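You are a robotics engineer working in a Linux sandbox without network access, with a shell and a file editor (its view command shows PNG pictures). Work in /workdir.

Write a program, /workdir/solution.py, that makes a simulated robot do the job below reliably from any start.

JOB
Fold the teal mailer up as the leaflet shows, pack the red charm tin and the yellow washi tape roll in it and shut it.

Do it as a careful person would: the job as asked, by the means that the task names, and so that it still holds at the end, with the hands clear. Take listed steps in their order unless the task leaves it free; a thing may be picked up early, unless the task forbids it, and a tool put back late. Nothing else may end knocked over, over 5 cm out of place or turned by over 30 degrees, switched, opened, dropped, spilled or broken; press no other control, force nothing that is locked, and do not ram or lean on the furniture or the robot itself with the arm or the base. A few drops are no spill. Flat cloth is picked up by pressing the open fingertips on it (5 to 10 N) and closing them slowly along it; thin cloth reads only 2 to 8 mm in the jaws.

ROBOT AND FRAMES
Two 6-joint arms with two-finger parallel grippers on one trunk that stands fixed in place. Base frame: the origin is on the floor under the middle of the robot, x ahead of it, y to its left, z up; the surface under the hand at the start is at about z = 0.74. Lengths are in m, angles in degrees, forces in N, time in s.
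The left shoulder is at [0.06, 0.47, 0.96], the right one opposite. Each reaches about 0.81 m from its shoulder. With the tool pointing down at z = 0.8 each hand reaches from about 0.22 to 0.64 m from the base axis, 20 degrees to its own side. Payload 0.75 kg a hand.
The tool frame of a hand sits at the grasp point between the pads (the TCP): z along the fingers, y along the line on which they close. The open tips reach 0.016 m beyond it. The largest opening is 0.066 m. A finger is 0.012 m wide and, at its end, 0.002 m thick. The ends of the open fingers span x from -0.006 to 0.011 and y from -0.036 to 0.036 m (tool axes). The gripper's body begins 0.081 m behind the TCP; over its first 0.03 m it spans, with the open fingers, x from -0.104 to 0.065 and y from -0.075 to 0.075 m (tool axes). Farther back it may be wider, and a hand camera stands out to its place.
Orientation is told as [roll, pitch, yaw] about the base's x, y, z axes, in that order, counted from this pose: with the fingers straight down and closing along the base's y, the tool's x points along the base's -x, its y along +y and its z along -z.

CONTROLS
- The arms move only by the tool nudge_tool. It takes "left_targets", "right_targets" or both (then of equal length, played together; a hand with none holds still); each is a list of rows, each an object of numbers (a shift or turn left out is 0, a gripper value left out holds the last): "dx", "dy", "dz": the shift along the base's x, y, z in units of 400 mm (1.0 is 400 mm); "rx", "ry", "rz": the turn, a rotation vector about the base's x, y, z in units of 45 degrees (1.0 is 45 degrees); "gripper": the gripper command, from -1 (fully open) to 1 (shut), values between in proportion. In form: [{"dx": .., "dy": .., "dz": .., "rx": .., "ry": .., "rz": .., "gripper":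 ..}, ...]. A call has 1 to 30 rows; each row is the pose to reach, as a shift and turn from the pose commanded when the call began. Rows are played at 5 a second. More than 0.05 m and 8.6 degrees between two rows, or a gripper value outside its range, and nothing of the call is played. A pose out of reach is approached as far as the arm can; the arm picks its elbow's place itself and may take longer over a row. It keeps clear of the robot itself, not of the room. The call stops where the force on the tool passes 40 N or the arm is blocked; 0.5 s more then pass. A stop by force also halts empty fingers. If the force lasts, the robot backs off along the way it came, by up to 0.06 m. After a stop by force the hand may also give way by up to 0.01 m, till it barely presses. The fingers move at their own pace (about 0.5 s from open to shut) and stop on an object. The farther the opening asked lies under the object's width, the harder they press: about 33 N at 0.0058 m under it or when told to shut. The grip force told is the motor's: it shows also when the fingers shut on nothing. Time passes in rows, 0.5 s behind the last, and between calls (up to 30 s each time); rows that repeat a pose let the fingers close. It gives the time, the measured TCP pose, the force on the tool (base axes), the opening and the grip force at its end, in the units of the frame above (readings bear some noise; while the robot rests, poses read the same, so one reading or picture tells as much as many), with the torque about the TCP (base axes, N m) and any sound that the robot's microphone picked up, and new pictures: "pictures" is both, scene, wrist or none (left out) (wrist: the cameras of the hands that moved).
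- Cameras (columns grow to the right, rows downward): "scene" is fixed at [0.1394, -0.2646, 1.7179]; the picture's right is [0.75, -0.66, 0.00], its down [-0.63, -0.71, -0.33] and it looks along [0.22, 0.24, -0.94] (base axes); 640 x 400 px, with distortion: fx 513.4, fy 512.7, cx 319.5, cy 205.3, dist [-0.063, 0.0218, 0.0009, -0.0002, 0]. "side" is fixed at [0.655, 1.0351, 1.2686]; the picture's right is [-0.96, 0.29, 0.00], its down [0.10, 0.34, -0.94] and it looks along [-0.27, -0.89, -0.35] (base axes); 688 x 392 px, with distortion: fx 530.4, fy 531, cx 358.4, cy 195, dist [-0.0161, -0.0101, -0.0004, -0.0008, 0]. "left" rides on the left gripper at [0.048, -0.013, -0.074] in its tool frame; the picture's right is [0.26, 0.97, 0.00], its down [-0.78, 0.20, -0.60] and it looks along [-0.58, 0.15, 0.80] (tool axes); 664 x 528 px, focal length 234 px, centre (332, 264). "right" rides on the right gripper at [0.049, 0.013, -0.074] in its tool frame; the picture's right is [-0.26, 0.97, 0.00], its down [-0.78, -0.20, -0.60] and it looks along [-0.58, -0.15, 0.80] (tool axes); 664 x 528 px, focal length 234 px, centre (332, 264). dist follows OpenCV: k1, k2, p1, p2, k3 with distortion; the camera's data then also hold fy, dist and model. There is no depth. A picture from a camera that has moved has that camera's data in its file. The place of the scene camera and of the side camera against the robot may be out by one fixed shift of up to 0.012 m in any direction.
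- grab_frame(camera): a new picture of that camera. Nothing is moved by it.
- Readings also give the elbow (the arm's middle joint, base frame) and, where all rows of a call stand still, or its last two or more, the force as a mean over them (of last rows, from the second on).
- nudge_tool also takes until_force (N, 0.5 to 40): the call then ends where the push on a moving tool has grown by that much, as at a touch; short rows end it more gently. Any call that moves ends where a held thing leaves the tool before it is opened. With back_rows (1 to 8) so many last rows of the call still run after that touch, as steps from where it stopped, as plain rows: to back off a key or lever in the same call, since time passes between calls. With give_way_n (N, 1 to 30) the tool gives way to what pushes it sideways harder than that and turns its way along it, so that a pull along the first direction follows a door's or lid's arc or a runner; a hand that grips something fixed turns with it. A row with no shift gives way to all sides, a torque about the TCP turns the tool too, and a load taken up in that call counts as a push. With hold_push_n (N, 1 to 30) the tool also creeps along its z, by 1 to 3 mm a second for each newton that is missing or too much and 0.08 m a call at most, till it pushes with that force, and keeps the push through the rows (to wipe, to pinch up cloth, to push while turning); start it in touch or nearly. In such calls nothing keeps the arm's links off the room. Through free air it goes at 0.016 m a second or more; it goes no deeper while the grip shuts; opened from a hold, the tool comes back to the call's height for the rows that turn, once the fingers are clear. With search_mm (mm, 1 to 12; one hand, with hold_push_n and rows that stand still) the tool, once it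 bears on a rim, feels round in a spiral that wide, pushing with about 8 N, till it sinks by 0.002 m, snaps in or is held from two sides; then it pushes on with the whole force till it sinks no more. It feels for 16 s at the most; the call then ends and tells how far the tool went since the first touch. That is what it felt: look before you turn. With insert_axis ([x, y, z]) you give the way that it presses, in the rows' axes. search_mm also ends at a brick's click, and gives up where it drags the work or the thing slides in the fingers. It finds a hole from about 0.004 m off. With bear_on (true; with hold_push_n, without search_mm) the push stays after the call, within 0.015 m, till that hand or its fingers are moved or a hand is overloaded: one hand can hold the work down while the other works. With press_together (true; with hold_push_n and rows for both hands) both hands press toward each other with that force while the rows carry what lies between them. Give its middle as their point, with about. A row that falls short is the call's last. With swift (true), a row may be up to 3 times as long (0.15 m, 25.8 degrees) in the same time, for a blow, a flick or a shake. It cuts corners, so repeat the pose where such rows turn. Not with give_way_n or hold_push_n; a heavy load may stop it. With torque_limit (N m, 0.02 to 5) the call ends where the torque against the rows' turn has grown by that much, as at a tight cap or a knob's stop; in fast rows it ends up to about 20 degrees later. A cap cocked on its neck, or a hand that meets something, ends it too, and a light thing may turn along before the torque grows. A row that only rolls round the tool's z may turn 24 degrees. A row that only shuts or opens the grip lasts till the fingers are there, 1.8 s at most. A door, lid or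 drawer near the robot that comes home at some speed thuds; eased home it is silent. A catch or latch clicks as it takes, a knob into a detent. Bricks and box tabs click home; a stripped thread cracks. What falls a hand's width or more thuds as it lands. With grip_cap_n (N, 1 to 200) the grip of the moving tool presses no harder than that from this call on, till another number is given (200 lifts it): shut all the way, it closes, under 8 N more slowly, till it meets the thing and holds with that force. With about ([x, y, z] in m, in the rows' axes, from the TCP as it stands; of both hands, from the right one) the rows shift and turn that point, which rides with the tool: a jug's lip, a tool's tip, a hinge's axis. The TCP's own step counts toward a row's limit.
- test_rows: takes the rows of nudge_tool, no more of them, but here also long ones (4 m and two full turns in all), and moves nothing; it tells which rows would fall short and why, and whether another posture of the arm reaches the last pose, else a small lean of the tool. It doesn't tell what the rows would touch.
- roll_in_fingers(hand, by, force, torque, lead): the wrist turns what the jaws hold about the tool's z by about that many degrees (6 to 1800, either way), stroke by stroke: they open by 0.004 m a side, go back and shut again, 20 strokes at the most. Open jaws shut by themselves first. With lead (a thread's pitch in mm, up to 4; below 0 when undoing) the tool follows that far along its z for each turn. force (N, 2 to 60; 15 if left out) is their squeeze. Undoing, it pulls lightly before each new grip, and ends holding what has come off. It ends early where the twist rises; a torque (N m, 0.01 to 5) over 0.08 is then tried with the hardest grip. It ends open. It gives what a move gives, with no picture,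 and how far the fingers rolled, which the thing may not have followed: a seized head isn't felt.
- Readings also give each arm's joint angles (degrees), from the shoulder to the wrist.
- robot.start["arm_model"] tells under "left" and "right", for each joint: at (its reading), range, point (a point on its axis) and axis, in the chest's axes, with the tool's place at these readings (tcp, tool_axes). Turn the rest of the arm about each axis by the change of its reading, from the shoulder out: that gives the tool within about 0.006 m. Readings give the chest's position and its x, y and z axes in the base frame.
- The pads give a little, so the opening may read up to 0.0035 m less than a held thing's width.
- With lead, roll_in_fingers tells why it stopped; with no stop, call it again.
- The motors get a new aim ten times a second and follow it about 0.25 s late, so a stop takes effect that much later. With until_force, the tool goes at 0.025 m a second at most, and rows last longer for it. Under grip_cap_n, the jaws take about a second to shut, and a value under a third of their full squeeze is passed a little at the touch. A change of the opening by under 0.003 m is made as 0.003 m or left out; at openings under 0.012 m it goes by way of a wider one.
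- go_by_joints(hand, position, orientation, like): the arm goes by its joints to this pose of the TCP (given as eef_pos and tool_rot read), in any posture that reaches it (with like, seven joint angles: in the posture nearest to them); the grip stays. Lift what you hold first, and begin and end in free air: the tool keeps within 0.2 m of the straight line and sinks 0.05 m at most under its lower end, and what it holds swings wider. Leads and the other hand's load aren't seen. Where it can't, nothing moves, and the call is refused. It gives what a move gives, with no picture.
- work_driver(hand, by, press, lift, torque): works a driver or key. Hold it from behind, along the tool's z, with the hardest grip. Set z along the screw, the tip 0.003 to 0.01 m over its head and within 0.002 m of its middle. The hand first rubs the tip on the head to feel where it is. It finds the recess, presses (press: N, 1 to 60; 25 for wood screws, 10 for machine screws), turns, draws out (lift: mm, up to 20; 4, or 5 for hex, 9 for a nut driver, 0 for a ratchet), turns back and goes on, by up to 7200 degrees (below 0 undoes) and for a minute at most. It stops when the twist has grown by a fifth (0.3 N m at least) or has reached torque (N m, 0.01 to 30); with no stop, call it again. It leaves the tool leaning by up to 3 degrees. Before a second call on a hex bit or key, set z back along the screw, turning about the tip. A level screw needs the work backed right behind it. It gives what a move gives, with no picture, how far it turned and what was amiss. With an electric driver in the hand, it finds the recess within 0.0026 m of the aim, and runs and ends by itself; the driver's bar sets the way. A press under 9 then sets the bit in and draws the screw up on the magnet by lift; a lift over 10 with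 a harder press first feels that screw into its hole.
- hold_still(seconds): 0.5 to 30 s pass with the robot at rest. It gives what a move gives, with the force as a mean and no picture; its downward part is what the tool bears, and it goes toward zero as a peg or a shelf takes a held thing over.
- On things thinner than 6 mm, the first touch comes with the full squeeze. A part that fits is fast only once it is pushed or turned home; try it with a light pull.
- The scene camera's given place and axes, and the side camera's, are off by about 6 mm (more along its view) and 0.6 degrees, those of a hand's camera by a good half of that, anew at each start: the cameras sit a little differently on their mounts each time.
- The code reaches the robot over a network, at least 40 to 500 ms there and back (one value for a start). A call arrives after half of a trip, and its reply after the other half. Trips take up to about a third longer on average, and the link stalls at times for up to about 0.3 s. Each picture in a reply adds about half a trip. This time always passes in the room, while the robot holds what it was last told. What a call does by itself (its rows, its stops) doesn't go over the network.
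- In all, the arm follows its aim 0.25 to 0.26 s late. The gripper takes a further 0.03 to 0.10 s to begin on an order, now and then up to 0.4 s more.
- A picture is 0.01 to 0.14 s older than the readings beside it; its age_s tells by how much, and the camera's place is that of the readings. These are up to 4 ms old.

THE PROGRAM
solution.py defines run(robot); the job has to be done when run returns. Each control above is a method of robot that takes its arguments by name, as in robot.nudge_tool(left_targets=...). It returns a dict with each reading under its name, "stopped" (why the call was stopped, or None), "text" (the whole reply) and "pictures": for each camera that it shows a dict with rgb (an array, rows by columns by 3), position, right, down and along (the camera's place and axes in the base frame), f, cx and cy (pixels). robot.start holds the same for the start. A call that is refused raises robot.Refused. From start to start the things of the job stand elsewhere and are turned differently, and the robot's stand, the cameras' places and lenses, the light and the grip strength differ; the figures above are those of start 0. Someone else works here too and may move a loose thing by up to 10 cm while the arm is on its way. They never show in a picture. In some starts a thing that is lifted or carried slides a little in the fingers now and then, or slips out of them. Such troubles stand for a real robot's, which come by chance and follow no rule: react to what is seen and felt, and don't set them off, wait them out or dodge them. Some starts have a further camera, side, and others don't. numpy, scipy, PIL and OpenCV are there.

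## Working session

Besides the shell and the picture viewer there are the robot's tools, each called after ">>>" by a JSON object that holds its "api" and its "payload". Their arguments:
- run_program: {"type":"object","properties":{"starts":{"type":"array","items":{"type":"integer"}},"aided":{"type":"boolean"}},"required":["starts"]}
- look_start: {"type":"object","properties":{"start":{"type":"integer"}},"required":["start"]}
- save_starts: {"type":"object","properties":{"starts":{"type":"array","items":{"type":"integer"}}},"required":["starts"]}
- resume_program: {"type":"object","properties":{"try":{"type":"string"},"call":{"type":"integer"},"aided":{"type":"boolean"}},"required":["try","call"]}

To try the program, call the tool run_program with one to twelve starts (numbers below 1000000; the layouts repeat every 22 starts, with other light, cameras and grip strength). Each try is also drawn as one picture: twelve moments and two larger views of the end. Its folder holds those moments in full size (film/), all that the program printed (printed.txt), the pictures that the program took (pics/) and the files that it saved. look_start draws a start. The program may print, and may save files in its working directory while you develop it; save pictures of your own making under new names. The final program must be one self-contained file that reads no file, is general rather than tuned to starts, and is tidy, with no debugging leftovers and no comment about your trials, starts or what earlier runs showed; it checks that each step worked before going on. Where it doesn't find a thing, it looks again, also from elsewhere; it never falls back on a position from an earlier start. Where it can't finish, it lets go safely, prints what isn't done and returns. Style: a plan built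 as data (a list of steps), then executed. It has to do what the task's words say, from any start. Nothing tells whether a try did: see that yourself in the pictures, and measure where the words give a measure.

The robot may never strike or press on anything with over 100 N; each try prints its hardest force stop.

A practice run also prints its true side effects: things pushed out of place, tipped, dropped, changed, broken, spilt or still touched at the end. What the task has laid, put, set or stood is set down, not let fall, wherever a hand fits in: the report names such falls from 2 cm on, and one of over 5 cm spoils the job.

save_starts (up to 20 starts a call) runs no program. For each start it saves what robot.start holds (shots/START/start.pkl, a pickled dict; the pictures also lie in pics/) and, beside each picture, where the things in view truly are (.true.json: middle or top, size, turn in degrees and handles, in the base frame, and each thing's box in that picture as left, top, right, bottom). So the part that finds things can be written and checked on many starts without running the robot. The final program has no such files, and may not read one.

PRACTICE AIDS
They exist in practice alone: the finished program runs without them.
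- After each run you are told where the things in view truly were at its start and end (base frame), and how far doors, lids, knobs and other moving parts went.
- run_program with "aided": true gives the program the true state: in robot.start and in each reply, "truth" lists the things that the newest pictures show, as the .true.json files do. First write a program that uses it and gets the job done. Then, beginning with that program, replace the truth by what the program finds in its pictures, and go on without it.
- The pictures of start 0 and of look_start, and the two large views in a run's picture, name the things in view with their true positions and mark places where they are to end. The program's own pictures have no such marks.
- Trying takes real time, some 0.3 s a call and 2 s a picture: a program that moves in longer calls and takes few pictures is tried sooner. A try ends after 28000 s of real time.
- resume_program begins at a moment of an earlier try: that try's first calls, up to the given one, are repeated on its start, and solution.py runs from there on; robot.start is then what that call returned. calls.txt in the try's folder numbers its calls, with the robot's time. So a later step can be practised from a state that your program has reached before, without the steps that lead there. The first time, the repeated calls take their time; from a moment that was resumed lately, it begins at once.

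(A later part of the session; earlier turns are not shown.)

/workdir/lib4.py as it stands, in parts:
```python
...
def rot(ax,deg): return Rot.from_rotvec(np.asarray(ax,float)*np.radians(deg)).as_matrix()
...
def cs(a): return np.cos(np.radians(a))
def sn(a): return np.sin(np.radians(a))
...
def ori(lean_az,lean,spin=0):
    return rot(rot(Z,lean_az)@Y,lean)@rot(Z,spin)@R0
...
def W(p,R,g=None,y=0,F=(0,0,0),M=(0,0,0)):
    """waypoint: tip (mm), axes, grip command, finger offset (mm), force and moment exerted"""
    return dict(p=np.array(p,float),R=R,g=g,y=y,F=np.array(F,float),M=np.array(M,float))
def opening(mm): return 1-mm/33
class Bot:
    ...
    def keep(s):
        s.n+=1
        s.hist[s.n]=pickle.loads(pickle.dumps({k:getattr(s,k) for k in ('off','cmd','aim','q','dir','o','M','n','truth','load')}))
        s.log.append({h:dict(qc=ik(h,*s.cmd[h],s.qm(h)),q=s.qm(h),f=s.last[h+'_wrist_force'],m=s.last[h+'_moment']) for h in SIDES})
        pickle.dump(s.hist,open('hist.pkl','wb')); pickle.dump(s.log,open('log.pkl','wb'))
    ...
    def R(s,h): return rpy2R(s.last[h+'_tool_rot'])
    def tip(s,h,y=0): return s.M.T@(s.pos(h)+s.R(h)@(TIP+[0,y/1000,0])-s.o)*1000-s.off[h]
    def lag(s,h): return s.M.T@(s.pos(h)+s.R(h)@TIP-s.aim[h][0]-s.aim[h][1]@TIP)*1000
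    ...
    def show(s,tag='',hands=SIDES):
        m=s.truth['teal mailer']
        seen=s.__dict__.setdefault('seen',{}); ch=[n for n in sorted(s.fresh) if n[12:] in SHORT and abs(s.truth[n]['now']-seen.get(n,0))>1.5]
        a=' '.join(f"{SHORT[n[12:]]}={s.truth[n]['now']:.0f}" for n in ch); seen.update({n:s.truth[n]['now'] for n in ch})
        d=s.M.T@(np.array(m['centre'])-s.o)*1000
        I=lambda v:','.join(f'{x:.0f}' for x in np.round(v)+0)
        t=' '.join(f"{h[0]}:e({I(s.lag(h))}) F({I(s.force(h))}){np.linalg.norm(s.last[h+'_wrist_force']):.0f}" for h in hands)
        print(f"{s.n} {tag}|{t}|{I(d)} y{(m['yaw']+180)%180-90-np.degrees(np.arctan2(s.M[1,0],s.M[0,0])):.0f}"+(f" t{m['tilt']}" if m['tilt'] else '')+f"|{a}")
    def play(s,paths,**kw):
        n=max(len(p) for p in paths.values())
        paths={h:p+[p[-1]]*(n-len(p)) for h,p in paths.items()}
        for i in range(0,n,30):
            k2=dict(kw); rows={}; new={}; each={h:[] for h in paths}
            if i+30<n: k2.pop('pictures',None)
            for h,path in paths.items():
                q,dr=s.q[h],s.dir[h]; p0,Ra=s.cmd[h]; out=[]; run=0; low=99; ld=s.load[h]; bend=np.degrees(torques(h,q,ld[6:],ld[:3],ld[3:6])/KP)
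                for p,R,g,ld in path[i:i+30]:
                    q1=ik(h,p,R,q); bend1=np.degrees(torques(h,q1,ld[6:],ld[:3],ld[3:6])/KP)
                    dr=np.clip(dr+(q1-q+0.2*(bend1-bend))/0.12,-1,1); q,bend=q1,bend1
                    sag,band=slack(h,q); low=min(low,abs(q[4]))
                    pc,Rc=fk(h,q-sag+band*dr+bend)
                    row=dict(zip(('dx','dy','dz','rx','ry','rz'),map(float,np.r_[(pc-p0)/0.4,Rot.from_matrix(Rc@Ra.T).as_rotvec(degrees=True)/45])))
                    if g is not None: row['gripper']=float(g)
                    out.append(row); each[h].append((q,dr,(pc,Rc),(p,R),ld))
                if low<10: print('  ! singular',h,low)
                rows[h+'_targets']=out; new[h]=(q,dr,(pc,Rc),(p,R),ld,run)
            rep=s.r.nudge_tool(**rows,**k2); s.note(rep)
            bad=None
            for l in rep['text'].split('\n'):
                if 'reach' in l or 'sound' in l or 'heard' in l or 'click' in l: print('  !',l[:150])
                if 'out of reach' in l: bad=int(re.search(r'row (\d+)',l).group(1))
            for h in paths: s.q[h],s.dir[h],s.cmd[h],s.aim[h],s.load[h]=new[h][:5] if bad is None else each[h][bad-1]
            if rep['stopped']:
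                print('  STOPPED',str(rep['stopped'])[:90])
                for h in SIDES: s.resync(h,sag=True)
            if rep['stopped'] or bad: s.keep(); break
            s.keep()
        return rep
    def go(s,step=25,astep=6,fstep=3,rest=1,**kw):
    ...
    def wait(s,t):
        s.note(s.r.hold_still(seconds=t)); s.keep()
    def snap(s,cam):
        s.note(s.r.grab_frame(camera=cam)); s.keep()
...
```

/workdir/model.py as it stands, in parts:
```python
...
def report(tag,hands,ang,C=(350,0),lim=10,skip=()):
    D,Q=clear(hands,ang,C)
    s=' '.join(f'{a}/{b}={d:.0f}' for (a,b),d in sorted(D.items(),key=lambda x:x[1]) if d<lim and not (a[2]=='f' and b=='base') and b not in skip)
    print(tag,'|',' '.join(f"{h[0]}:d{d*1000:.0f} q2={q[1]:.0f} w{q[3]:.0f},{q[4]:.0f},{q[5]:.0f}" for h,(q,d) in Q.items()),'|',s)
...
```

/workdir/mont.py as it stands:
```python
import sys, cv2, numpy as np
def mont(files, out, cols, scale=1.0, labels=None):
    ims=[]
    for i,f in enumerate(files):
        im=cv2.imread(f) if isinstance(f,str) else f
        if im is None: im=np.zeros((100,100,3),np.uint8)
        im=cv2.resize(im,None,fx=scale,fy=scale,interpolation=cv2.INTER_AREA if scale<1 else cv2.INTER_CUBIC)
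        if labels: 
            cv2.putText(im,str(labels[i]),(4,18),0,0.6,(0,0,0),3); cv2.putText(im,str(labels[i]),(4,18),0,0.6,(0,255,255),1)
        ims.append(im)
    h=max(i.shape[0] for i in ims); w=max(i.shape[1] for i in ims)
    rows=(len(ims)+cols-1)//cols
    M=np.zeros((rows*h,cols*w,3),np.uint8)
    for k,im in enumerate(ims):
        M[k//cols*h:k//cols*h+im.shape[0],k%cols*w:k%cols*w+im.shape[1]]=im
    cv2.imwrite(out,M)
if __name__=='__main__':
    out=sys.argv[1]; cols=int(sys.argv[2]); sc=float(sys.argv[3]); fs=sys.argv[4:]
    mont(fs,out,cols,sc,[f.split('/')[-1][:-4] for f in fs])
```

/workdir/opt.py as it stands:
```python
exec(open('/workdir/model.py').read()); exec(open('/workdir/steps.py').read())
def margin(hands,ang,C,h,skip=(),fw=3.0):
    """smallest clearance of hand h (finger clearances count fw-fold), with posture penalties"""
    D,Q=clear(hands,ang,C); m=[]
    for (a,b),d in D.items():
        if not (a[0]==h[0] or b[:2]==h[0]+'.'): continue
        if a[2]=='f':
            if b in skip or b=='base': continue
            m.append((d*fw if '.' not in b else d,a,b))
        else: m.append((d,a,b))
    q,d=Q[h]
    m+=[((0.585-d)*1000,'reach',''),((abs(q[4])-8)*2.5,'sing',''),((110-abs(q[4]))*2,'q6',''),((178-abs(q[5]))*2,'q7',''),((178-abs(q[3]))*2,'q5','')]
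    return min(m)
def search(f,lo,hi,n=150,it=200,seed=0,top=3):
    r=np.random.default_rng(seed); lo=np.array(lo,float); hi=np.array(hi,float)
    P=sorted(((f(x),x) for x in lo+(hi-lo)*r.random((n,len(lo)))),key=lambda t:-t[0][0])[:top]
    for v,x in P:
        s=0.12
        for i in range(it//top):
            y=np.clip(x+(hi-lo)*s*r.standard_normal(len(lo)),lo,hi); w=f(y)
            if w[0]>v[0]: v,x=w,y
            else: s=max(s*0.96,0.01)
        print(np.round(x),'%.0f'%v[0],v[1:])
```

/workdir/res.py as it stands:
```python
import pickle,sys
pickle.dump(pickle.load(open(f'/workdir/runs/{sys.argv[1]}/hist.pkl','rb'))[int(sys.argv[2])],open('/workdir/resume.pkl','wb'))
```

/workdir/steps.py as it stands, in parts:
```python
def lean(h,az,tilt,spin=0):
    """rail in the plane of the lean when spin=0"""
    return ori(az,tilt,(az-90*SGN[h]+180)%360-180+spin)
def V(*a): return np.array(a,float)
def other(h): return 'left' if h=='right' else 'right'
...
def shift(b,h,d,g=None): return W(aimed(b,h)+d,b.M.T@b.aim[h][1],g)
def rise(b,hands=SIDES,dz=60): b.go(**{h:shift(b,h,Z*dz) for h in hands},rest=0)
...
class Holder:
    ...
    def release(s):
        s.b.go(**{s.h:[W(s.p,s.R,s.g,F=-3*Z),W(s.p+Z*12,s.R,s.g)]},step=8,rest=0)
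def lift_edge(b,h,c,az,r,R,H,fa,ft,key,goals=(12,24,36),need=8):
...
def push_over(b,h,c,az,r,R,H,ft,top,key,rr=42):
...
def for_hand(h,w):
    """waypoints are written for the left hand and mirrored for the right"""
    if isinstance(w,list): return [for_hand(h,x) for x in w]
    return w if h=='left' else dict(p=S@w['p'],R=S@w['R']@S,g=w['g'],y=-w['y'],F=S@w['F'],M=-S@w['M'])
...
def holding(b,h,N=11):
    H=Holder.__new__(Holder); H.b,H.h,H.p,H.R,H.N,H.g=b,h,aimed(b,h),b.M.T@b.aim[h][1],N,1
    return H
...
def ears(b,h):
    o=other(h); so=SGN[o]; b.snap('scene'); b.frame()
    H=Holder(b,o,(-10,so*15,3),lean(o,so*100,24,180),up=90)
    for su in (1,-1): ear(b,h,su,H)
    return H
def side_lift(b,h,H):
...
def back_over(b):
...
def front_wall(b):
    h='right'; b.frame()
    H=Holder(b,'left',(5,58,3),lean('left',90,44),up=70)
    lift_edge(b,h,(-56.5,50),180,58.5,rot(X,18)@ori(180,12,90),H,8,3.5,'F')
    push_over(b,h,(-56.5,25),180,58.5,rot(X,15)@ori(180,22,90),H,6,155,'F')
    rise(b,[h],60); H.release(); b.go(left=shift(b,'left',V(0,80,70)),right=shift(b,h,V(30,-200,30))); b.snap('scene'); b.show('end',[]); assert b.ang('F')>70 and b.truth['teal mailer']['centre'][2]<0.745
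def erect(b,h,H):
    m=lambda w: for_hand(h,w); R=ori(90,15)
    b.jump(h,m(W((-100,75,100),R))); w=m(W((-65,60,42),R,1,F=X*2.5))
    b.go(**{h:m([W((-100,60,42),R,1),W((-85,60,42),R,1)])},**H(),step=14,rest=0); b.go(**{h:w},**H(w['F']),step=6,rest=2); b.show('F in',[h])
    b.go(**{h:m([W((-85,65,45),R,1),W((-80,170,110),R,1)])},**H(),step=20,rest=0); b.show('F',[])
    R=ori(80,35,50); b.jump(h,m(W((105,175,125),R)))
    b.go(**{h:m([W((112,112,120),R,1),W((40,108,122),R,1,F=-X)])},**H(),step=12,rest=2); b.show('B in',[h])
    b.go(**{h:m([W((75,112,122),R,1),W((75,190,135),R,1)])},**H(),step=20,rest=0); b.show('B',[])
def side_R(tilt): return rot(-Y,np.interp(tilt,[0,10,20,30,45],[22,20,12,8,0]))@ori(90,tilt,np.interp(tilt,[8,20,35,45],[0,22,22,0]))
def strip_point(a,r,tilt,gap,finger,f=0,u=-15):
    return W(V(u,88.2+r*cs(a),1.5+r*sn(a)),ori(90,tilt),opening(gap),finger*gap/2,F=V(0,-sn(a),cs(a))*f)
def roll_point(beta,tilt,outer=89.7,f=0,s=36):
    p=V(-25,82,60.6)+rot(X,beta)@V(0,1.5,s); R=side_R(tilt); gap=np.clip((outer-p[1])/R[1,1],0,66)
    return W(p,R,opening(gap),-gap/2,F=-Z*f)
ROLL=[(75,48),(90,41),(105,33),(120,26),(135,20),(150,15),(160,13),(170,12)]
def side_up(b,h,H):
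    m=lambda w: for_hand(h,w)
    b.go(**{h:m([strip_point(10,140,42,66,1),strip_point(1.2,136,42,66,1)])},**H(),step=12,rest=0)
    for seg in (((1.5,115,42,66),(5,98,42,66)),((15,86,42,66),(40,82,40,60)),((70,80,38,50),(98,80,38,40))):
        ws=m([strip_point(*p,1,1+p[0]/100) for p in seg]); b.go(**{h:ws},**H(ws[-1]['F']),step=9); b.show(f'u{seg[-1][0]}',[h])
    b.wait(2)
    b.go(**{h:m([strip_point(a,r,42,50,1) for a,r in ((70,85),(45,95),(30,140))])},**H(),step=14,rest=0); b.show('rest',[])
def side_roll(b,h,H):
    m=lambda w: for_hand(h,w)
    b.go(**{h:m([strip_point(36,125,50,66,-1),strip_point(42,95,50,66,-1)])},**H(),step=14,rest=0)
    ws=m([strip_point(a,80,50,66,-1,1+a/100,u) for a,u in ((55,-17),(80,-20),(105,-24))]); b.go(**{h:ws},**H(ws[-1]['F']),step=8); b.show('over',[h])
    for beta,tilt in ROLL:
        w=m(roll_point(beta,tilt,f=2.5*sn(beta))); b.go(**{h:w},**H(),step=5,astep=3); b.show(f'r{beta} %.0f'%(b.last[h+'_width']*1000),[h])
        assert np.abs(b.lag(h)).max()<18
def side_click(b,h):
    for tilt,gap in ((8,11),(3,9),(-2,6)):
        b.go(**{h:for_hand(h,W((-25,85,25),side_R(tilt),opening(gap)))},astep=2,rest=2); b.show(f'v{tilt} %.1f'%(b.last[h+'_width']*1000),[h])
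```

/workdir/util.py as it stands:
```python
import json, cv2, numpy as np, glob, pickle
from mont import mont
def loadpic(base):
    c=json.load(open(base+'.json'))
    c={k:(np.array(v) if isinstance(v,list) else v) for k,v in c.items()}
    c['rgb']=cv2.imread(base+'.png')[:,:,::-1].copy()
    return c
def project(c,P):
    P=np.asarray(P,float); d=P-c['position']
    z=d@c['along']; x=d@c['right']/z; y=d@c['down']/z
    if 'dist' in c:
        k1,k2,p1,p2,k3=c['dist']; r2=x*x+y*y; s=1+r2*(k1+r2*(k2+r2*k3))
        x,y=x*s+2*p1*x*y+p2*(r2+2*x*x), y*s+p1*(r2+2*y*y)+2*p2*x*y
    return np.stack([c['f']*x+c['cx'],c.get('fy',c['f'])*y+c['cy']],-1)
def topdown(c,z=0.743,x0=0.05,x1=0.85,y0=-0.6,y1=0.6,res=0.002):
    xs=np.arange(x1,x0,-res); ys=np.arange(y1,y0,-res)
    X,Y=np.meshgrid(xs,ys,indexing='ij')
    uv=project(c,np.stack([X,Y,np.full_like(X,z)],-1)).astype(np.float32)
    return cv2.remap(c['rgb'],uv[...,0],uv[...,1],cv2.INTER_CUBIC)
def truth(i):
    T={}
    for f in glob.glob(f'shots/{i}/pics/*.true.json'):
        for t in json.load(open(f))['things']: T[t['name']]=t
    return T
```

```bash
cd /workdir && python3 - <<'EOF'
s=open('steps.py').read()
s=s.replace("H=Holder(b,'left',(5,58,3),lean('left',90,44),up=70)","H=Holder(b,'left',(5,68,3),lean('left',86,39,22),up=70)")
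s=s.replace("lift_edge(b,h,(-56.5,50),180","lift_edge(b,h,(-56.5,42),180").replace("push_over(b,h,(-56.5,25)","push_over(b,h,(-56.5,20)")
open('steps.py','w').write(s)
EOF
cat > e24.py <<'EOF'
def run(robot):
    b=Bot(robot)
    rise(b,['right'],40); front_wall(b)
    H=ears(b,'right'); H.release(); rise(b,['left'],90); b.go(left=shift(b,'left',V(0,160,0)))
    H=ears(b,'left'); b.go(left=shift(b,'left',V(0,40,50)),**H()); erect(b,'left',H); side_lift(b,'left',H); side_up(b,'left',H); side_roll(b,'left',H)
    H.release(); rise(b,['right'],80); b.go(right=shift(b,'right',V(0,-120,0))); b.show('free',['left'])
    side_click(b,'left'); b.snap('scene'); b.snap('left')
    b.go(left=[W((-25,85,25),side_R(0),opening(g)) for g in (12,16,20,25,30,30)]); b.wait(1); b.show('open',[])
EOF
cat lib4.py steps.py e24.py > solution.py; python3 res.py 033_start19 50
```

```text
(no output)
```

>>> {"api": "resume_program", "payload": {"try": "033_start19", "call": 50, "aided": true}}

```text
start 19: the program ran to its end; ended at 320 s after 112 calls; force stops 0; side effects: swap box left side is still touched; swap box left inner is still touched; picture: runs/037_start19/film.png
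truly, at the start (base frame, m): teal mailer middle [0.351, 0.036, 0.741], turned -95.0 degrees; red charm tin middle [0.399, -0.3, 0.749], turned -104.0 degrees; teal mailer inside top [0.355, 0.035, 0.743], turned -95.0 degrees; yellow washi tape roll middle [0.412, 0.369, 0.748], turned -105.0 degrees; teal mailer left wall top middle [0.363, 0.186, 0.741], turned to 0.0 degrees (shut 90.0, open 0.0); teal mailer left inner wall middle [0.366, 0.218, 0.741], turned to 0.0 degrees (shut 90.0, open 0.0); teal mailer left outer wall middle [0.361, 0.153, 0.741], turned to -0.0 degrees (shut 90.0, open 0.0); teal mailer left back ear middle [0.444, 0.138, 0.741], turned to 0.0 degrees (shut 90.0, open 0.0); teal mailer left front ear middle [0.275, 0.152, 0.741], turned to -0.0 degrees (shut 90.0, open 0.0); teal mailer left lid wing middle [0.53, 0.12, 0.741], turned to 0.0 degrees (shut 90.0, open 0.0); teal mailer back wall middle [0.437, 0.029, 0.741], turned to -0.0 degrees (shut 90.0, open 0.0); teal mailer front wall middle [0.265, 0.043, 0.741], turned to 0.0 degrees (shut 90.0, open 0.0); teal mailer right wall top middle [0.338, -0.115, 0.741], turned to 0.0 degrees (shut 90.0, open 0.0); teal mailer right inner wall middle [0.336, -0.147, 0.741], turned to 0.0 degrees (shut 90.0, open 0.0); teal mailer right outer wall middle [0.341, -0.082, 0.741], turned to -0.0 degrees (shut 90.0, open 0.0); teal mailer right front ear middle [0.257, -0.067, 0.741], turned to -0.0 degrees (shut 90.0, open 0.0)
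truly, at the end (base frame, m): teal mailer middle [0.403, 0.008, 0.741], turned -85.0 degrees; red charm tin middle [0.399, -0.3, 0.749], turned -104.0 degrees; teal mailer inside top [0.406, 0.008, 0.743], turned -85.0 degrees; yellow washi tape roll middle [0.412, 0.369, 0.748], turned -105.0 degrees; teal mailer left front ear middle [0.362, 0.09, 0.771], turned to 89.3 degrees (shut 90.0, open 0.0); teal mailer left inner wall middle [0.396, 0.076, 0.776], turned to 64.3 degrees (shut 90.0, open 0.0); teal mailer left outer wall middle [0.394, 0.097, 0.771], turned to 88.3 degrees (shut 90.0, open 0.0); teal mailer left wall top middle [0.394, 0.094, 0.801], turned to 87.4 degrees (shut 90.0, open 0.0); teal mailer left back ear middle [0.428, 0.096, 0.772], turned to 89.3 degrees (shut 90.0, open 0.0); teal mailer front wall middle [0.345, 0.002, 0.771], turned to 88.0 degrees (shut 90.0, open 0.0); teal mailer right lid wing middle [0.477, -0.084, 0.856], turned to 1.0 degrees (shut 90.0, open 0.0); teal mailer right front ear middle [0.378, -0.079, 0.771], turned to 91.3 degrees (shut 90.0, open 0.0); teal mailer right wall top middle [0.417, -0.142, 0.742], turned to 0.6 degrees (shut 90.0, open 0.0); teal mailer right inner wall middle [0.42, -0.174, 0.742], turned to 0.6 degrees (shut 90.0, open 0.0); teal mailer right outer wall middle [0.414, -0.11, 0.742], turned to 0.0 degrees (shut 90.0, open 0.0); teal mailer right back ear middle [0.445, -0.079, 0.772], turned to 78.1 degrees (shut 90.0, open 0.0)
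truly, parts that move: teal mailer left wall top turns from 90 (shut) to 0 (open) degrees: 0 at the start, -0.2 to 97.9 on the way, 87.4 at the end; teal mailer left inner wall turns from 90 (shut) to 0 (open) degrees: 0 at the start, -0.1 to 69 on the way, 64.3 at the end; teal mailer left outer wall turns from 90 (shut) to 0 (open) degrees: -0 at the start, -0.1 to 90.5 on the way, 88.3 at the end; teal mailer left back ear turns from 90 (shut) to 0 (open) degrees: 0 at the start, -8 to 152.5 on the way, 89.3 at the end; teal mailer left front ear turns from 90 (shut) to 0 (open) degrees: -0 at the start, -32.8 to 151.5 on the way, 89.3 at the end; teal mailer left lid wing turns from 90 (shut) to 0 (open) degrees: 0 at the start, 0 to 10.6 on the way, 1.3 at the end; teal mailer back wall turns from 90 (shut) to 0 (open) degrees: -0 at the start, -0 to 145 on the way, 86 at the end; teal mailer front wall turns from 90 (shut) to 0 (open) degrees: 0 at the start, 0 to 148.1 on the way, 88 at the end
l:e(0,-2,0) F(-3,0,-10)17 r:e(-1,1,0) F(4,-2,-2)10|2,-3,1 y1|F=118
73 push 155|l:e(0,-1,0) F(-2,0,-11)16 r:e(-3,1,4) F(6,4,-11)23|2,-3,1 y1|F=144 eLF=-18 eRF=-18
74 held|r:e(-1,2,1) F(4,2,-9)16|2,-3,1 y1|F=148 eLF=-33 eRF=-33
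75 back||2,-3,1 y1|F=88 eLF=-15 eRF=-15
79 end||2,-3,1 y1|
88 mid|r:e(-1,2,2) F(1,1,0)5|2,-2,1 y-0|B=89 eRB=93
89 in|r:e(0,-1,0) F(-5,-5,2)10|2,-2,1 y-0|B=80 eRB=136
91 eRB||2,-2,1 y-0|eRB=78
94 mid|r:e(-1,1,0) F(1,2,-1)9|2,-2,1 y-0|F=91 eRF=92
95 in|r:e(-4,4,-2) F(-2,-2,-1)6|2,-2,1 y-0|F=81 eRF=159
97 eRF||2,-2,1 y-0|eRF=92
109 mid|l:e(-1,-2,3) F(-1,0,-2)8|0,0,1 y-0|B=83 eLB=99
110 in|l:e(1,0,-1) F(-1,3,4)8|0,0,1 y-0|B=76 eLB=152
112 eLB||0,1,1 y-0|eLB=88
115 mid|l:e(3,1,1) F(-1,-1,0)5|4,-3,1 y1|F=76 eLF=87
116 in|l:e(-4,-1,-2) F(0,-2,0)7|4,-3,1 y1|eLF=151
118 eLF||4,-3,1 y1|eLF=87
122 F in|l:e(1,0,2) F(5,-5,-8)8|4,-3,1 y1|F=92
123 F||4,-3,1 y1|F=88
125 B in|l:e(3,2,0) F(-2,0,-1)13|4,-3,1 y1|B=92 wL=11 Lid=8
126 B||4,-3,1 y1|B=86 wL=1 Lid=2
131 pre|l:e(-1,-1,1) F(-1,-7,-5)15 r:e(1,2,0) F(-1,8,-15)11|1,2,1 y-0|
132 a 13 r 61|l:e(1,0,1) F(1,-9,-3)9|1,1,1 y-0|iL=4 oL=2 tL=4
133 a 26 r 61|l:e(1,-1,2) F(1,-7,-2)9|1,1,1 y-0|iL=13 oL=0 tL=13
134 a 38 r 61|l:e(1,-1,2) F(-1,-5,-1)8|1,1,1 y-0|iL=23 tL=15
135 a 53 r 61|l:e(1,-3,3) F(0,-4,-4)5|1,1,1 y-0|iL=39
136 rest||1,1,1 y-0|iL=14 tL=1
138 u5|l:e(1,0,1) F(-3,3,1)4|1,1,1 y-0|iL=21 oL=4 tL=6
139 u40|l:e(2,0,2) F(0,-1,-2)6|1,1,1 y-0|iL=24 oL=36 tL=9
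140 u98|l:e(1,1,0) F(-1,-1,-3)10|1,1,1 y-0|eLB=90 eLF=90 oL=90 tL=11
142 rest||1,1,1 y-0|eLB=88 eLF=87 iL=17 oL=48 tL=4
144 over|l:e(2,1,1) F(1,-6,-8)9|1,1,1 y-0|eLB=90 eLF=90 iL=34 oL=90 tL=16
145 r75 63|l:e(3,4,-2) F(-1,-2,-3)9|1,1,1 y-0|iL=36 tL=42
146 r90 59|l:e(6,4,0) F(-1,-1,-2)3|1,1,1 y-0|tL=53
147 r105 54|l:e(6,3,2) F(4,-10,-17)4|1,0,1 y-0|tL=72
148 r120 48|l:e(2,0,0) F(1,-2,-2)8|2,-1,1 y1|tL=91
149 r135 40|l:e(0,-2,1) F(2,-2,-5)7|2,-1,1 y1|iL=47 tL=94
  STOPPED stopped in row 6 (left hand): the held thing left the tool; the commanded pose is now the 
150 r150 29|l:e(0,0,0) F(0,0,0)2|3,-1,1 y1|iL=55 tL=98
  STOPPED stopped in row 3 (left hand): the held thing left the tool; the commanded pose is now the 
151 r160 21|l:e(0,0,0) F(0,0,0)4|3,-2,1 y1|iL=64
152 r170 21|l:e(-4,-9,4) F(1,3,-5)9|3,-2,1 y1|
155 free|l:e(-4,-9,4) F(1,2,-7)9|4,-1,1 y1|iL=66 tL=95
156 v8 19.3|l:e(-1,-6,3) F(-1,4,-2)8|6,5,1 y-0|
157 v3 19.3|l:e(-1,-6,4) F(-1,3,-3)9|6,5,1 y-0|iL=68
158 v-2 19.6|l:e(-1,-5,5) F(0,1,0)9|6,5,1 y-0|tL=93
162 open||6,13,1 y-1|iL=64 oL=88 tL=87
```

```bash
cd /workdir && cat runs/037_start19/printed.txt
```

```text
63 pre|l:e(-1,-1,-1) F(-5,-6,-19)19 r:e(1,-1,0) F(8,2,-5)15|0,-2,1 y0|B=84 eLB=-8 eRB=3
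66 a 33 r 59|r:e(-2,0,-2) F(9,0,3)12|1,-3,1 y0|F=34
67 rest||1,-3,1 y0|F=12
68 under|r:e(-10,3,-3) F(9,4,-4)9|1,-3,1 y0|F=25
69 push 50|l:e(0,-1,0) F(-1,-2,-12)18 r:e(-7,4,1) F(8,5,-4)9|1,-3,1 y0|F=46
70 push 75|l:e(0,-1,0) F(-2,-1,-12)14 r:e(-3,4,3) F(5,0,-2)11|2,-3,1 y1|F=69
71 push 100|l:e(0,-2,0) F(-3,0,-10)18 r:e(-1,3,3) F(3,-3,1)12|2,-3,1 y1|F=93
72 push 125|l:e(0,-2,0) F(-3,0,-10)17 r:e(-1,1,0) F(4,-2,-2)10|2,-3,1 y1|F=118
73 push 155|l:e(0,-1,0) F(-2,0,-11)16 r:e(-3,1,4) F(6,4,-11)23|2,-3,1 y1|F=144 eLF=-18 eRF=-18
74 held|r:e(-1,2,1) F(4,2,-9)16|2,-3,1 y1|F=148 eLF=-33 eRF=-33
75 back||2,-3,1 y1|F=88 eLF=-15 eRF=-15
79 end||2,-3,1 y1|
88 mid|r:e(-1,2,2) F(1,1,0)5|2,-2,1 y-0|B=89 eRB=93
89 in|r:e(0,-1,0) F(-5,-5,2)10|2,-2,1 y-0|B=80 eRB=136
91 eRB||2,-2,1 y-0|eRB=78
94 mid|r:e(-1,1,0) F(1,2,-1)9|2,-2,1 y-0|F=91 eRF=92
95 in|r:e(-4,4,-2) F(-2,-2,-1)6|2,-2,1 y-0|F=81 eRF=159
97 eRF||2,-2,1 y-0|eRF=92
109 mid|l:e(-1,-2,3) F(-1,0,-2)8|0,0,1 y-0|B=83 eLB=99
110 in|l:e(1,0,-1) F(-1,3,4)8|0,0,1 y-0|B=76 eLB=152
112 eLB||0,1,1 y-0|eLB=88
115 mid|l:e(3,1,1) F(-1,-1,0)5|4,-3,1 y1|F=76 eLF=87
116 in|l:e(-4,-1,-2) F(0,-2,0)7|4,-3,1 y1|eLF=151
118 eLF||4,-3,1 y1|eLF=87
122 F in|l:e(1,0,2) F(5,-5,-8)8|4,-3,1 y1|F=92
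123 F||4,-3,1 y1|F=88
125 B in|l:e(3,2,0) F(-2,0,-1)13|4,-3,1 y1|B=92 wL=11 Lid=8
126 B||4,-3,1 y1|B=86 wL=1 Lid=2
131 pre|l:e(-1,-1,1) F(-1,-7,-5)15 r:e(1,2,0) F(-1,8,-15)11|1,2,1 y-0|
132 a 13 r 61|l:e(1,0,1) F(1,-9,-3)9|1,1,1 y-0|iL=4 oL=2 tL=4
133 a 26 r 61|l:e(1,-1,2) F(1,-7,-2)9|1,1,1 y-0|iL=13 oL=0 tL=13
134 a 38 r 61|l:e(1,-1,2) F(-1,-5,-1)8|1,1,1 y-0|iL=23 tL=15
135 a 53 r 61|l:e(1,-3,3) F(0,-4,-4)5|1,1,1 y-0|iL=39
136 rest||1,1,1 y-0|iL=14 tL=1
138 u5|l:e(1,0,1) F(-3,3,1)4|1,1,1 y-0|iL=21 oL=4 tL=6
139 u40|l:e(2,0,2) F(0,-1,-2)6|1,1,1 y-0|iL=24 oL=36 tL=9
140 u98|l:e(1,1,0) F(-1,-1,-3)10|1,1,1 y-0|eLB=90 eLF=90 oL=90 tL=11
142 rest||1,1,1 y-0|eLB=88 eLF=87 iL=17 oL=48 tL=4
144 over|l:e(2,1,1) F(1,-6,-8)9|1,1,1 y-0|eLB=90 eLF=90 iL=34 oL=90 tL=16
145 r75 63|l:e(3,4,-2) F(-1,-2,-3)9|1,1,1 y-0|iL=36 tL=42
146 r90 59|l:e(6,4,0) F(-1,-1,-2)3|1,1,1 y-0|tL=53
147 r105 54|l:e(6,3,2) F(4,-10,-17)4|1,0,1 y-0|tL=72
148 r120 48|l:e(2,0,0) F(1,-2,-2)8|2,-1,1 y1|tL=91
149 r135 40|l:e(0,-2,1) F(2,-2,-5)7|2,-1,1 y1|iL=47 tL=94
  STOPPED stopped in row 6 (left hand): the held thing left the tool; the commanded pose is now the 
150 r150 29|l:e(0,0,0) F(0,0,0)2|3,-1,1 y1|iL=55 tL=98
  STOPPED stopped in row 3 (left hand): the held thing left the tool; the commanded pose is now the 
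151 r160 21|l:e(0,0,0) F(0,0,0)4|3,-2,1 y1|iL=64
152 r170 21|l:e(-4,-9,4) F(1,3,-5)9|3,-2,1 y1|
155 free|l:e(-4,-9,4) F(1,2,-7)9|4,-1,1 y1|iL=66 tL=95
156 v8 19.3|l:e(-1,-6,3) F(-1,4,-2)8|6,5,1 y-0|
157 v3 19.3|l:e(-1,-6,4) F(-1,3,-3)9|6,5,1 y-0|iL=68
158 v-2 19.6|l:e(-1,-5,5) F(0,1,0)9|6,5,1 y-0|tL=93
162 open||6,13,1 y-1|iL=64 oL=88 tL=87
```

```bash
cd /workdir && ls runs/037_start19/pics | tail -5; python3 - <<'EOF'
from util import *
T=truth(19)
for n,t in T.items():
    if 'left' in n or n in('teal mailer','teal mailer inside'): print(n,{k:v for k,v in t.items() if k not in('name','box')})
EOF
```

```text
130_scene.png
196_scene.json
196_scene.png
197_left.json
197_left.png
teal mailer {'centre': [0.351, 0.036, 0.741], 'size': [0.176, 0.113, 0.003], 'yaw': -95.0, 'tilt': 0, 'foot_top_z': [0.74, 0.743]}
teal mailer inside {'top': [0.355, 0.035, 0.743], 'size': [0.132, 0.086], 'yaw': -95.0}
teal mailer left wall top {'centre': [0.363, 0.186, 0.741], 'moves': 'turns', 'axis': [1.0, -0.08, 0.0], 'pivot': [0.363, 0.182, 0.741], 'now': 0.0, 'shut_open': [90.0, 0.0]}
teal mailer left inner wall {'centre': [0.366, 0.218, 0.741], 'handles': [[0.368, 0.239, 0.741]], 'moves': 'turns', 'axis': [1.0, -0.08, 0.0], 'pivot': [0.363, 0.189, 0.741], 'now': 0.0, 'shut_open': [90.0, 0.0]}
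teal mailer left outer wall {'centre': [0.361, 0.153, 0.741], 'moves': 'turns', 'axis': [1.0, -0.08, 0.0], 'pivot': [0.358, 0.124, 0.741], 'now': -0.0, 'shut_open': [90.0, 0.0]}
teal mailer left back ear {'centre': [0.444, 0.138, 0.741], 'handles': [[0.442, 0.158, 0.741]], 'moves': 'turns', 'axis': [1.0, -0.08, 0.0], 'pivot': [0.444, 0.113, 0.741], 'now': 0.0, 'shut_open': [90.0, 0.0]}
teal mailer left front ear {'centre': [0.275, 0.152, 0.741], 'handles': [[0.281, 0.171, 0.741]], 'moves': 'turns', 'axis': [1.0, -0.08, 0.0], 'pivot': [0.271, 0.127, 0.741], 'now': -0.0, 'shut_open': [90.0, 0.0]}
teal mailer left lid wing {'centre': [0.53, 0.12, 0.741], 'handles': [[0.543, 0.139, 0.741]], 'moves': 'turns', 'axis': [1.0, -0.08, 0.0], 'pivot': [0.525, 0.099, 0.741], 'now': 0.0, 'shut_open': [90.0, 0.0]}
```

View /workdir/runs/037_start19/film.png

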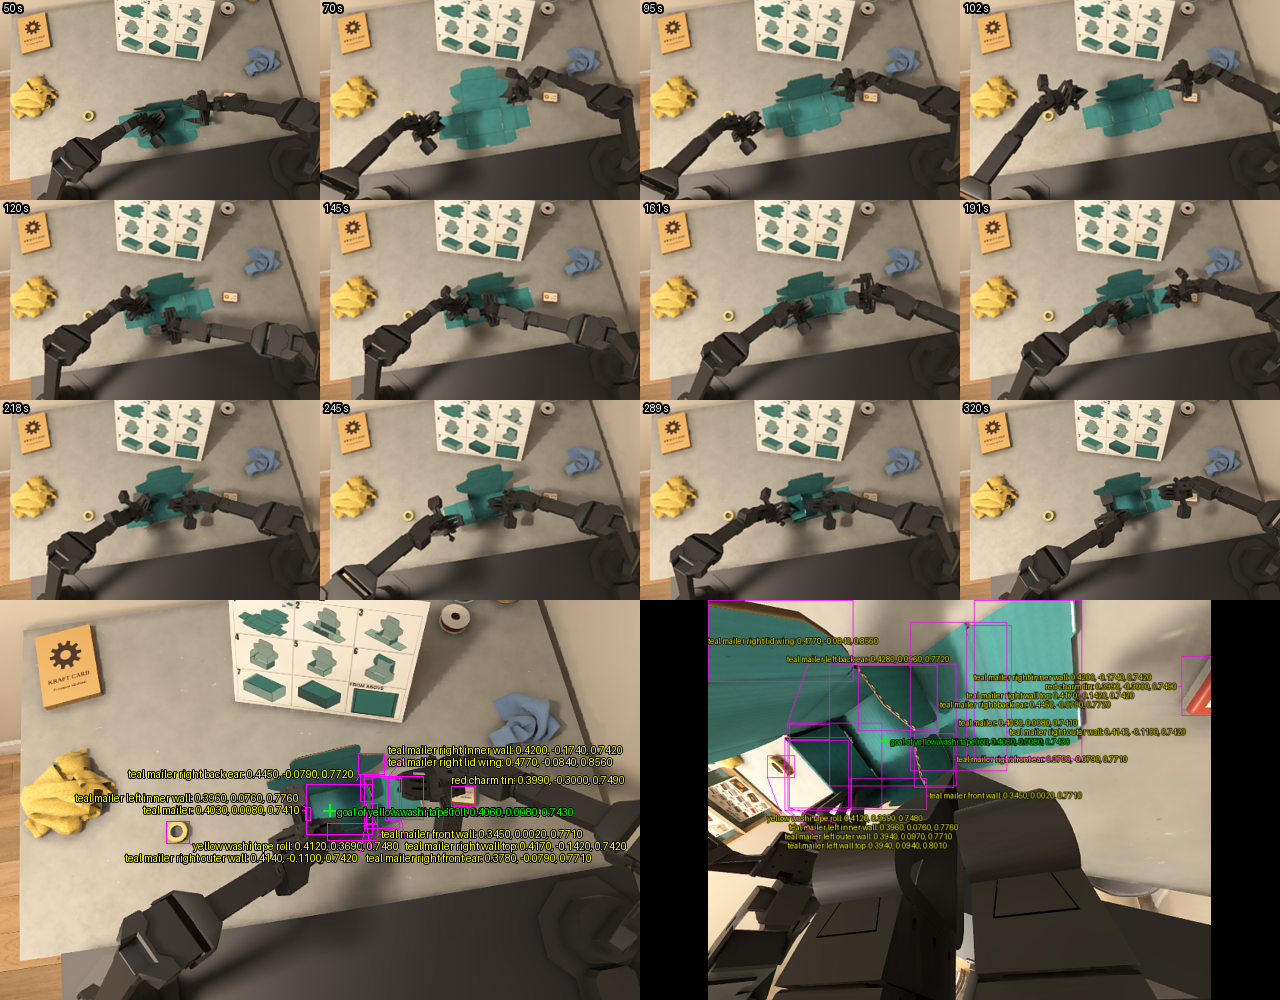

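```bash
cd /workdir && python3 - <<'EOF'
import cv2,numpy as np
im=cv2.imread('runs/037_start19/pics/197_left.png'); c=im[60:400,150:560].astype(np.float32)/255
c=(c**0.55*255).astype(np.uint8); cv2.imwrite('v/m.png',cv2.resize(c,None,fx=2.6,fy=2.6,interpolation=cv2.INTER_CUBIC))
EOF
```

```text
(no output)
```

View /workdir/v/m.png

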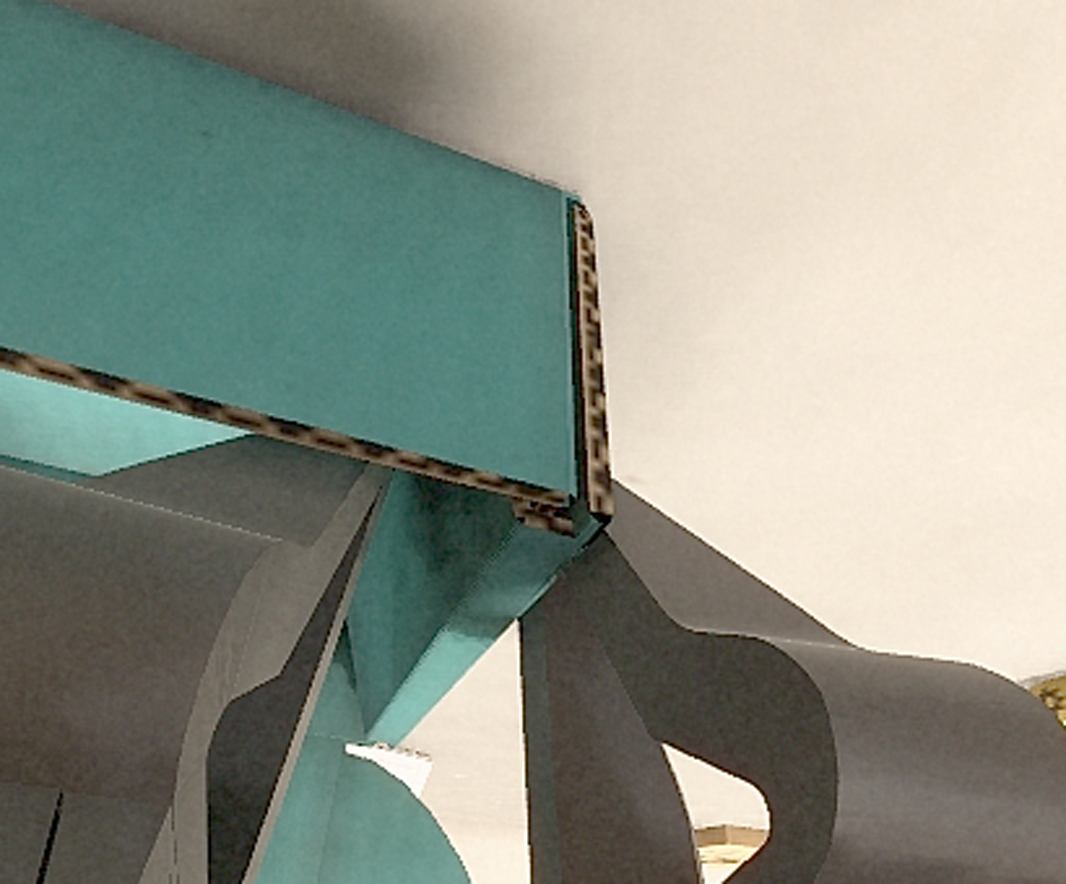

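```bash
cd /workdir && python3 - <<'EOF'
from util import *
best=[]
for i in range(22):
    T=truth(i); m=T['teal mailer']; o=np.array(m['centre']); a=np.radians((m['yaw']+180)%180-90)
    U=np.array([np.cos(a),np.sin(a),0]); Vv=np.array([-np.sin(a),np.cos(a),0])
    for cam,s in(('left',1),('right',-1)):
        c=loadpic(glob.glob(f'shots/{i}/pics/*_{cam}.json')[0][:-5])
        p=o+Vv*s*0.2; uv=project(c,p); best.append((np.linalg.norm(p-c['position'])+(not(50<uv[0]<600 and 30<uv[1]<260)),i,cam,s))
best.sort(); print(best[:4]); ims=[]
for _,i,cam,s in best[:3]:
    T=truth(i); m=T['teal mailer']; o=np.array(m['centre']); a=np.radians((m['yaw']+180)%180-90)
    U=np.array([np.cos(a),np.sin(a),0]); Vv=np.array([-np.sin(a),np.cos(a),0]); o[2]=0.743
    c=loadpic(glob.glob(f'shots/{i}/pics/*_{cam}.json')[0][:-5])
    u,v=np.meshgrid(np.arange(-80,80,0.4),np.arange(235,55,-0.4))
    uv=project(c,o+u[...,None]*U/1000+s*v[...,None]*Vv/1000).astype(np.float32)
    ims.append(cv2.remap(c['rgb'],uv[...,0],uv[...,1],cv2.INTER_CUBIC)[...,::-1])
cv2.imwrite('v/m.png',np.hstack(ims))
EOF
```

```text
[(np.float64(0.30807818869861364), 15, 'right', -1), (np.float64(0.3172894664307627), 7, 'left', 1), (np.float64(0.31967545767839267), 3, 'left', 1), (np.float64(0.3218892585077612), 12, 'right', -1)]
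```

View /workdir/v/m.png

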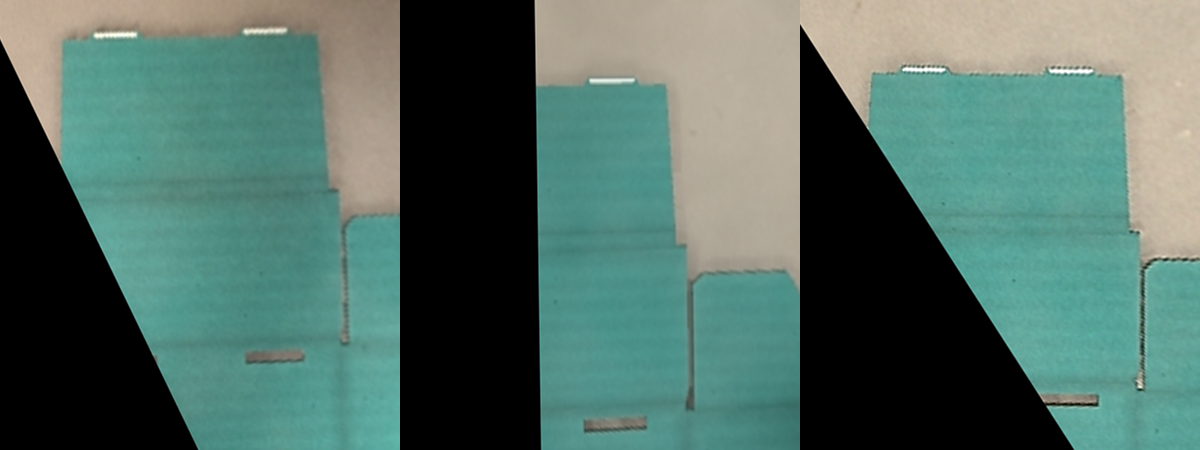

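```bash
cd /workdir
python3 - <<'EOF'
s=open('steps.py').read()
i=s.index('def side_R'); j=s.index('def strip_point')
s=s[:i]+"def side_R(tilt): return rot(-Y,np.interp(tilt,[0,10,20,30,45],[22,21,16,10,0]))@ori(90,tilt,np.interp(tilt,[8,20,35,45],[0,22,22,0]))\n"+s[j:]
i=s.index('def roll_point'); j=s.index('def side_up')
s=s[:i]+'''def roll_point(beta,s,tilt,u,outer=89.7,f=0):
    p=V(u,82,60.6)+rot(X,beta)@V(0,1.5,s); R=side_R(tilt); gap=np.clip((outer-p[1])/R[1,1],0,66)
    return W(p,R,opening(gap),-gap/2,F=f*V(0,-cs(beta),-sn(beta))*[1,0,1])
ROLL=[(75,36,48,-24),(90,38,41,-24),(105,42,33,-22),(120,46,24,-19),(135,49,14,-15),(148,51,5,-11),(158,52,0,-9)]
'''+s[j:]
s=s.replace("""    for beta,tilt in ROLL:
        w=m(roll_point(beta,tilt,f=2.5*sn(beta))); b.go(**{h:w},**H(),step=5,astep=3); b.show(f'r{beta} %.0f'%(b.last[h+'_width']*1000),[h])""","""    for p in ROLL:
        w=m(roll_point(*p,f=2.5)); b.go(**{h:w},**H(),step=5,astep=3); b.show(f'r{p[0]} %.0f z%.0f'%(b.last[h+'_width']*1000,b.tip(h,w['y'])[2]),[h])""")
i=s.index('def side_click')
s=s[:i]+'''def side_click(b,h,H):
    for gap in (20,16,12,6,3):
        b.go(**{h:for_hand(h,W((-9,min(89.7-gap/2,85),11),side_R(0),opening(gap)))},**H(),astep=2,rest=2); b.show(f'v{gap} %.1f %.0fN z%.0f'%(b.last[h+'_width']*1000,b.last[h+'_grasp_force'],b.tip(h)[2]),[h])
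'''
open('steps.py','w').write(s)
s=open('lib4.py').read()
s=s.replace("""            if rep['stopped'] or bad: s.keep(); break
""","""            if rep['stopped'] and 'left the tool' in str(rep['stopped']):
                s.keep(); k=i+int(re.search(r'row (\\d+)',str(rep['stopped'])).group(1))
                return s.play({h:p[k-1:] for h,p in paths.items()},**kw)
            if rep['stopped'] or bad: s.keep(); break
""")
open('lib4.py','w').write(s)
EOF
cat > t.py <<'EOF'
exec(open('/workdir/opt.py').read())
Hd=W((-10,-15,3),lean('right',-100,24,180),1)
for p in ROLL:
    w=roll_point(*p); b=p[0]
    report(f'{p}',{'left':w,'right':Hd},{'B':86,'F':88,'eLF':90,'eLB':90,'eRF':90,'eRB':90,'oL':90,'tL':b/2,'iL':b/2},(400,0),lim=14,skip=('oL','eLF','eLB','table'))
report('end',{'left':W((-9,85,11),side_R(0),opening(10)),'right':Hd},{'B':86,'F':88,'eLF':90,'eLB':90,'eRF':90,'eRB':90,'oL':90,'tL':90,'iL':90},(400,0),lim=14,skip=('oL','eLF','eLB','table'))
EOF
python3 t.py
```

```text
(75, 36, 48, -24) | l:d400 q2=35 w86,36,-37 r:d484 q2=44 w23,31,-138 | l.f-/iL=-2 r.f+/F=1 l.block/wL=6 r.cam/eRB=9 r.rail/F=10 r.f+/eRF=10 r.f-/F=10 r.rail/eRF=12 r.f+/eRB=12 r.cam/Lid=12
(90, 38, 41, -24) | l:d403 q2=33 w76,29,-17 r:d484 q2=44 w23,31,-138 | l.f-/iL=-2 r.f+/F=1 l.block/wL=4 r.cam/eRB=9 r.rail/F=10 r.f+/eRF=10 r.f-/F=10 r.rail/eRF=12 r.f+/eRB=12 r.cam/Lid=12
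(105, 42, 33, -22) | l:d404 q2=32 w59,21,12 r:d484 q2=44 w23,31,-138 | l.f-/iL=-2 r.f+/F=1 r.cam/eRB=9 l.block/wL=10 l.f+/F=10 r.rail/F=10 r.f+/eRF=10 r.f-/F=10 r.rail/eRF=12 r.f+/eRB=12 r.cam/Lid=12
(120, 46, 24, -19) | l:d415 q2=33 w21,16,50 r:d484 q2=44 w23,31,-138 | l.f-/iL=-1 r.f+/F=1 l.block/wL=5 r.cam/eRB=9 r.rail/F=10 r.f+/eRF=10 r.f-/F=10 r.rail/eRF=12 l.f+/F=12 r.f+/eRB=12 r.cam/Lid=12
(135, 49, 14, -15) | l:d433 q2=35 w-16,23,76 r:d484 q2=44 w23,31,-138 | l.f-/iL=-1 r.f+/F=1 l.rail/r.rail=5 r.cam/eRB=9 l.block/wL=10 r.rail/F=10 r.f+/eRF=10 r.f-/F=10 r.rail/eRF=12 r.f+/eRB=12 r.cam/Lid=12
(148, 51, 5, -11) | l:d456 q2=38 w-27,34,76 r:d484 q2=44 w23,31,-138 | l.rail/r.rail=-5 l.f-/iL=-0 r.f+/F=1 l.f+/tL=7 l.f-/r.rail=8 r.cam/eRB=9 r.rail/F=10 r.f+/eRF=10 r.f-/F=10 l.block/wL=11 r.rail/eRF=12 r.f+/eRB=12 l.block/Lid=12 r.cam/Lid=12 l.f-/F=13 l.f+/iL=14
(158, 52, 0, -9) | l:d468 q2=40 w-29,41,78 r:d484 q2=44 w23,31,-138 | l.rail/r.rail=-6 l.f-/iL=-1 r.f+/F=1 l.f+/tL=4 r.cam/eRB=9 l.f-/r.rail=10 r.rail/F=10 l.f+/iL=10 r.f+/eRF=10 r.f-/F=10 l.f-/F=11 l.rail/r.f-=11 l.block/wL=11 l.block/Lid=11 r.rail/eRF=12 r.f+/eRB=12 r.cam/Lid=12 l.f+/F=14
end | l:d460 q2=40 w-30,39,79 r:d484 q2=44 w23,31,-138 | l.rail/r.rail=-3 l.f-/iL=-0 r.f+/F=1 l.f-/tL=3 l.f+/tL=4 l.f+/iL=7 r.cam/eRB=9 l.f-/F=10 r.rail/F=10 r.f+/eRF=10 r.f-/F=10 l.block/wL=11 r.rail/eRF=12 l.block/Lid=12 r.f+/eRB=12 r.cam/Lid=12 l.f+/F=14
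```

```bash
cd /workdir && python3 - <<'EOF'
s=open('steps.py').read()
s=s.replace("""        assert np.abs(b.lag(h)).max()<18
""","""        assert np.abs(b.lag(h)).max()<18
        if p[0]==120:
            H.release(); o=other(h); b.go(**{o:[shift(b,o,V(0,SGN[o]*25,75)),shift(b,o,V(0,SGN[o]*140,90))]},rest=0); H=dict
""")
s=s.replace("def side_click(b,h,H):","def side_click(b,h,H=dict):")
open('steps.py','w').write(s)
EOF
cat > e25.py <<'EOF'
def run(robot):
    b=Bot(robot); H=holding(b,'right')
    side_roll(b,'left',H); side_click(b,'left'); b.snap('scene'); b.snap('left')
    b.go(left=[W((-9,85,11),side_R(0),opening(g)) for g in (12,16,20,25,30,30)]); b.wait(1); b.show('open',[])
EOF
cat lib4.py steps.py e25.py > solution.py; python3 res.py 037_start19 142
```

```text
(no output)
```

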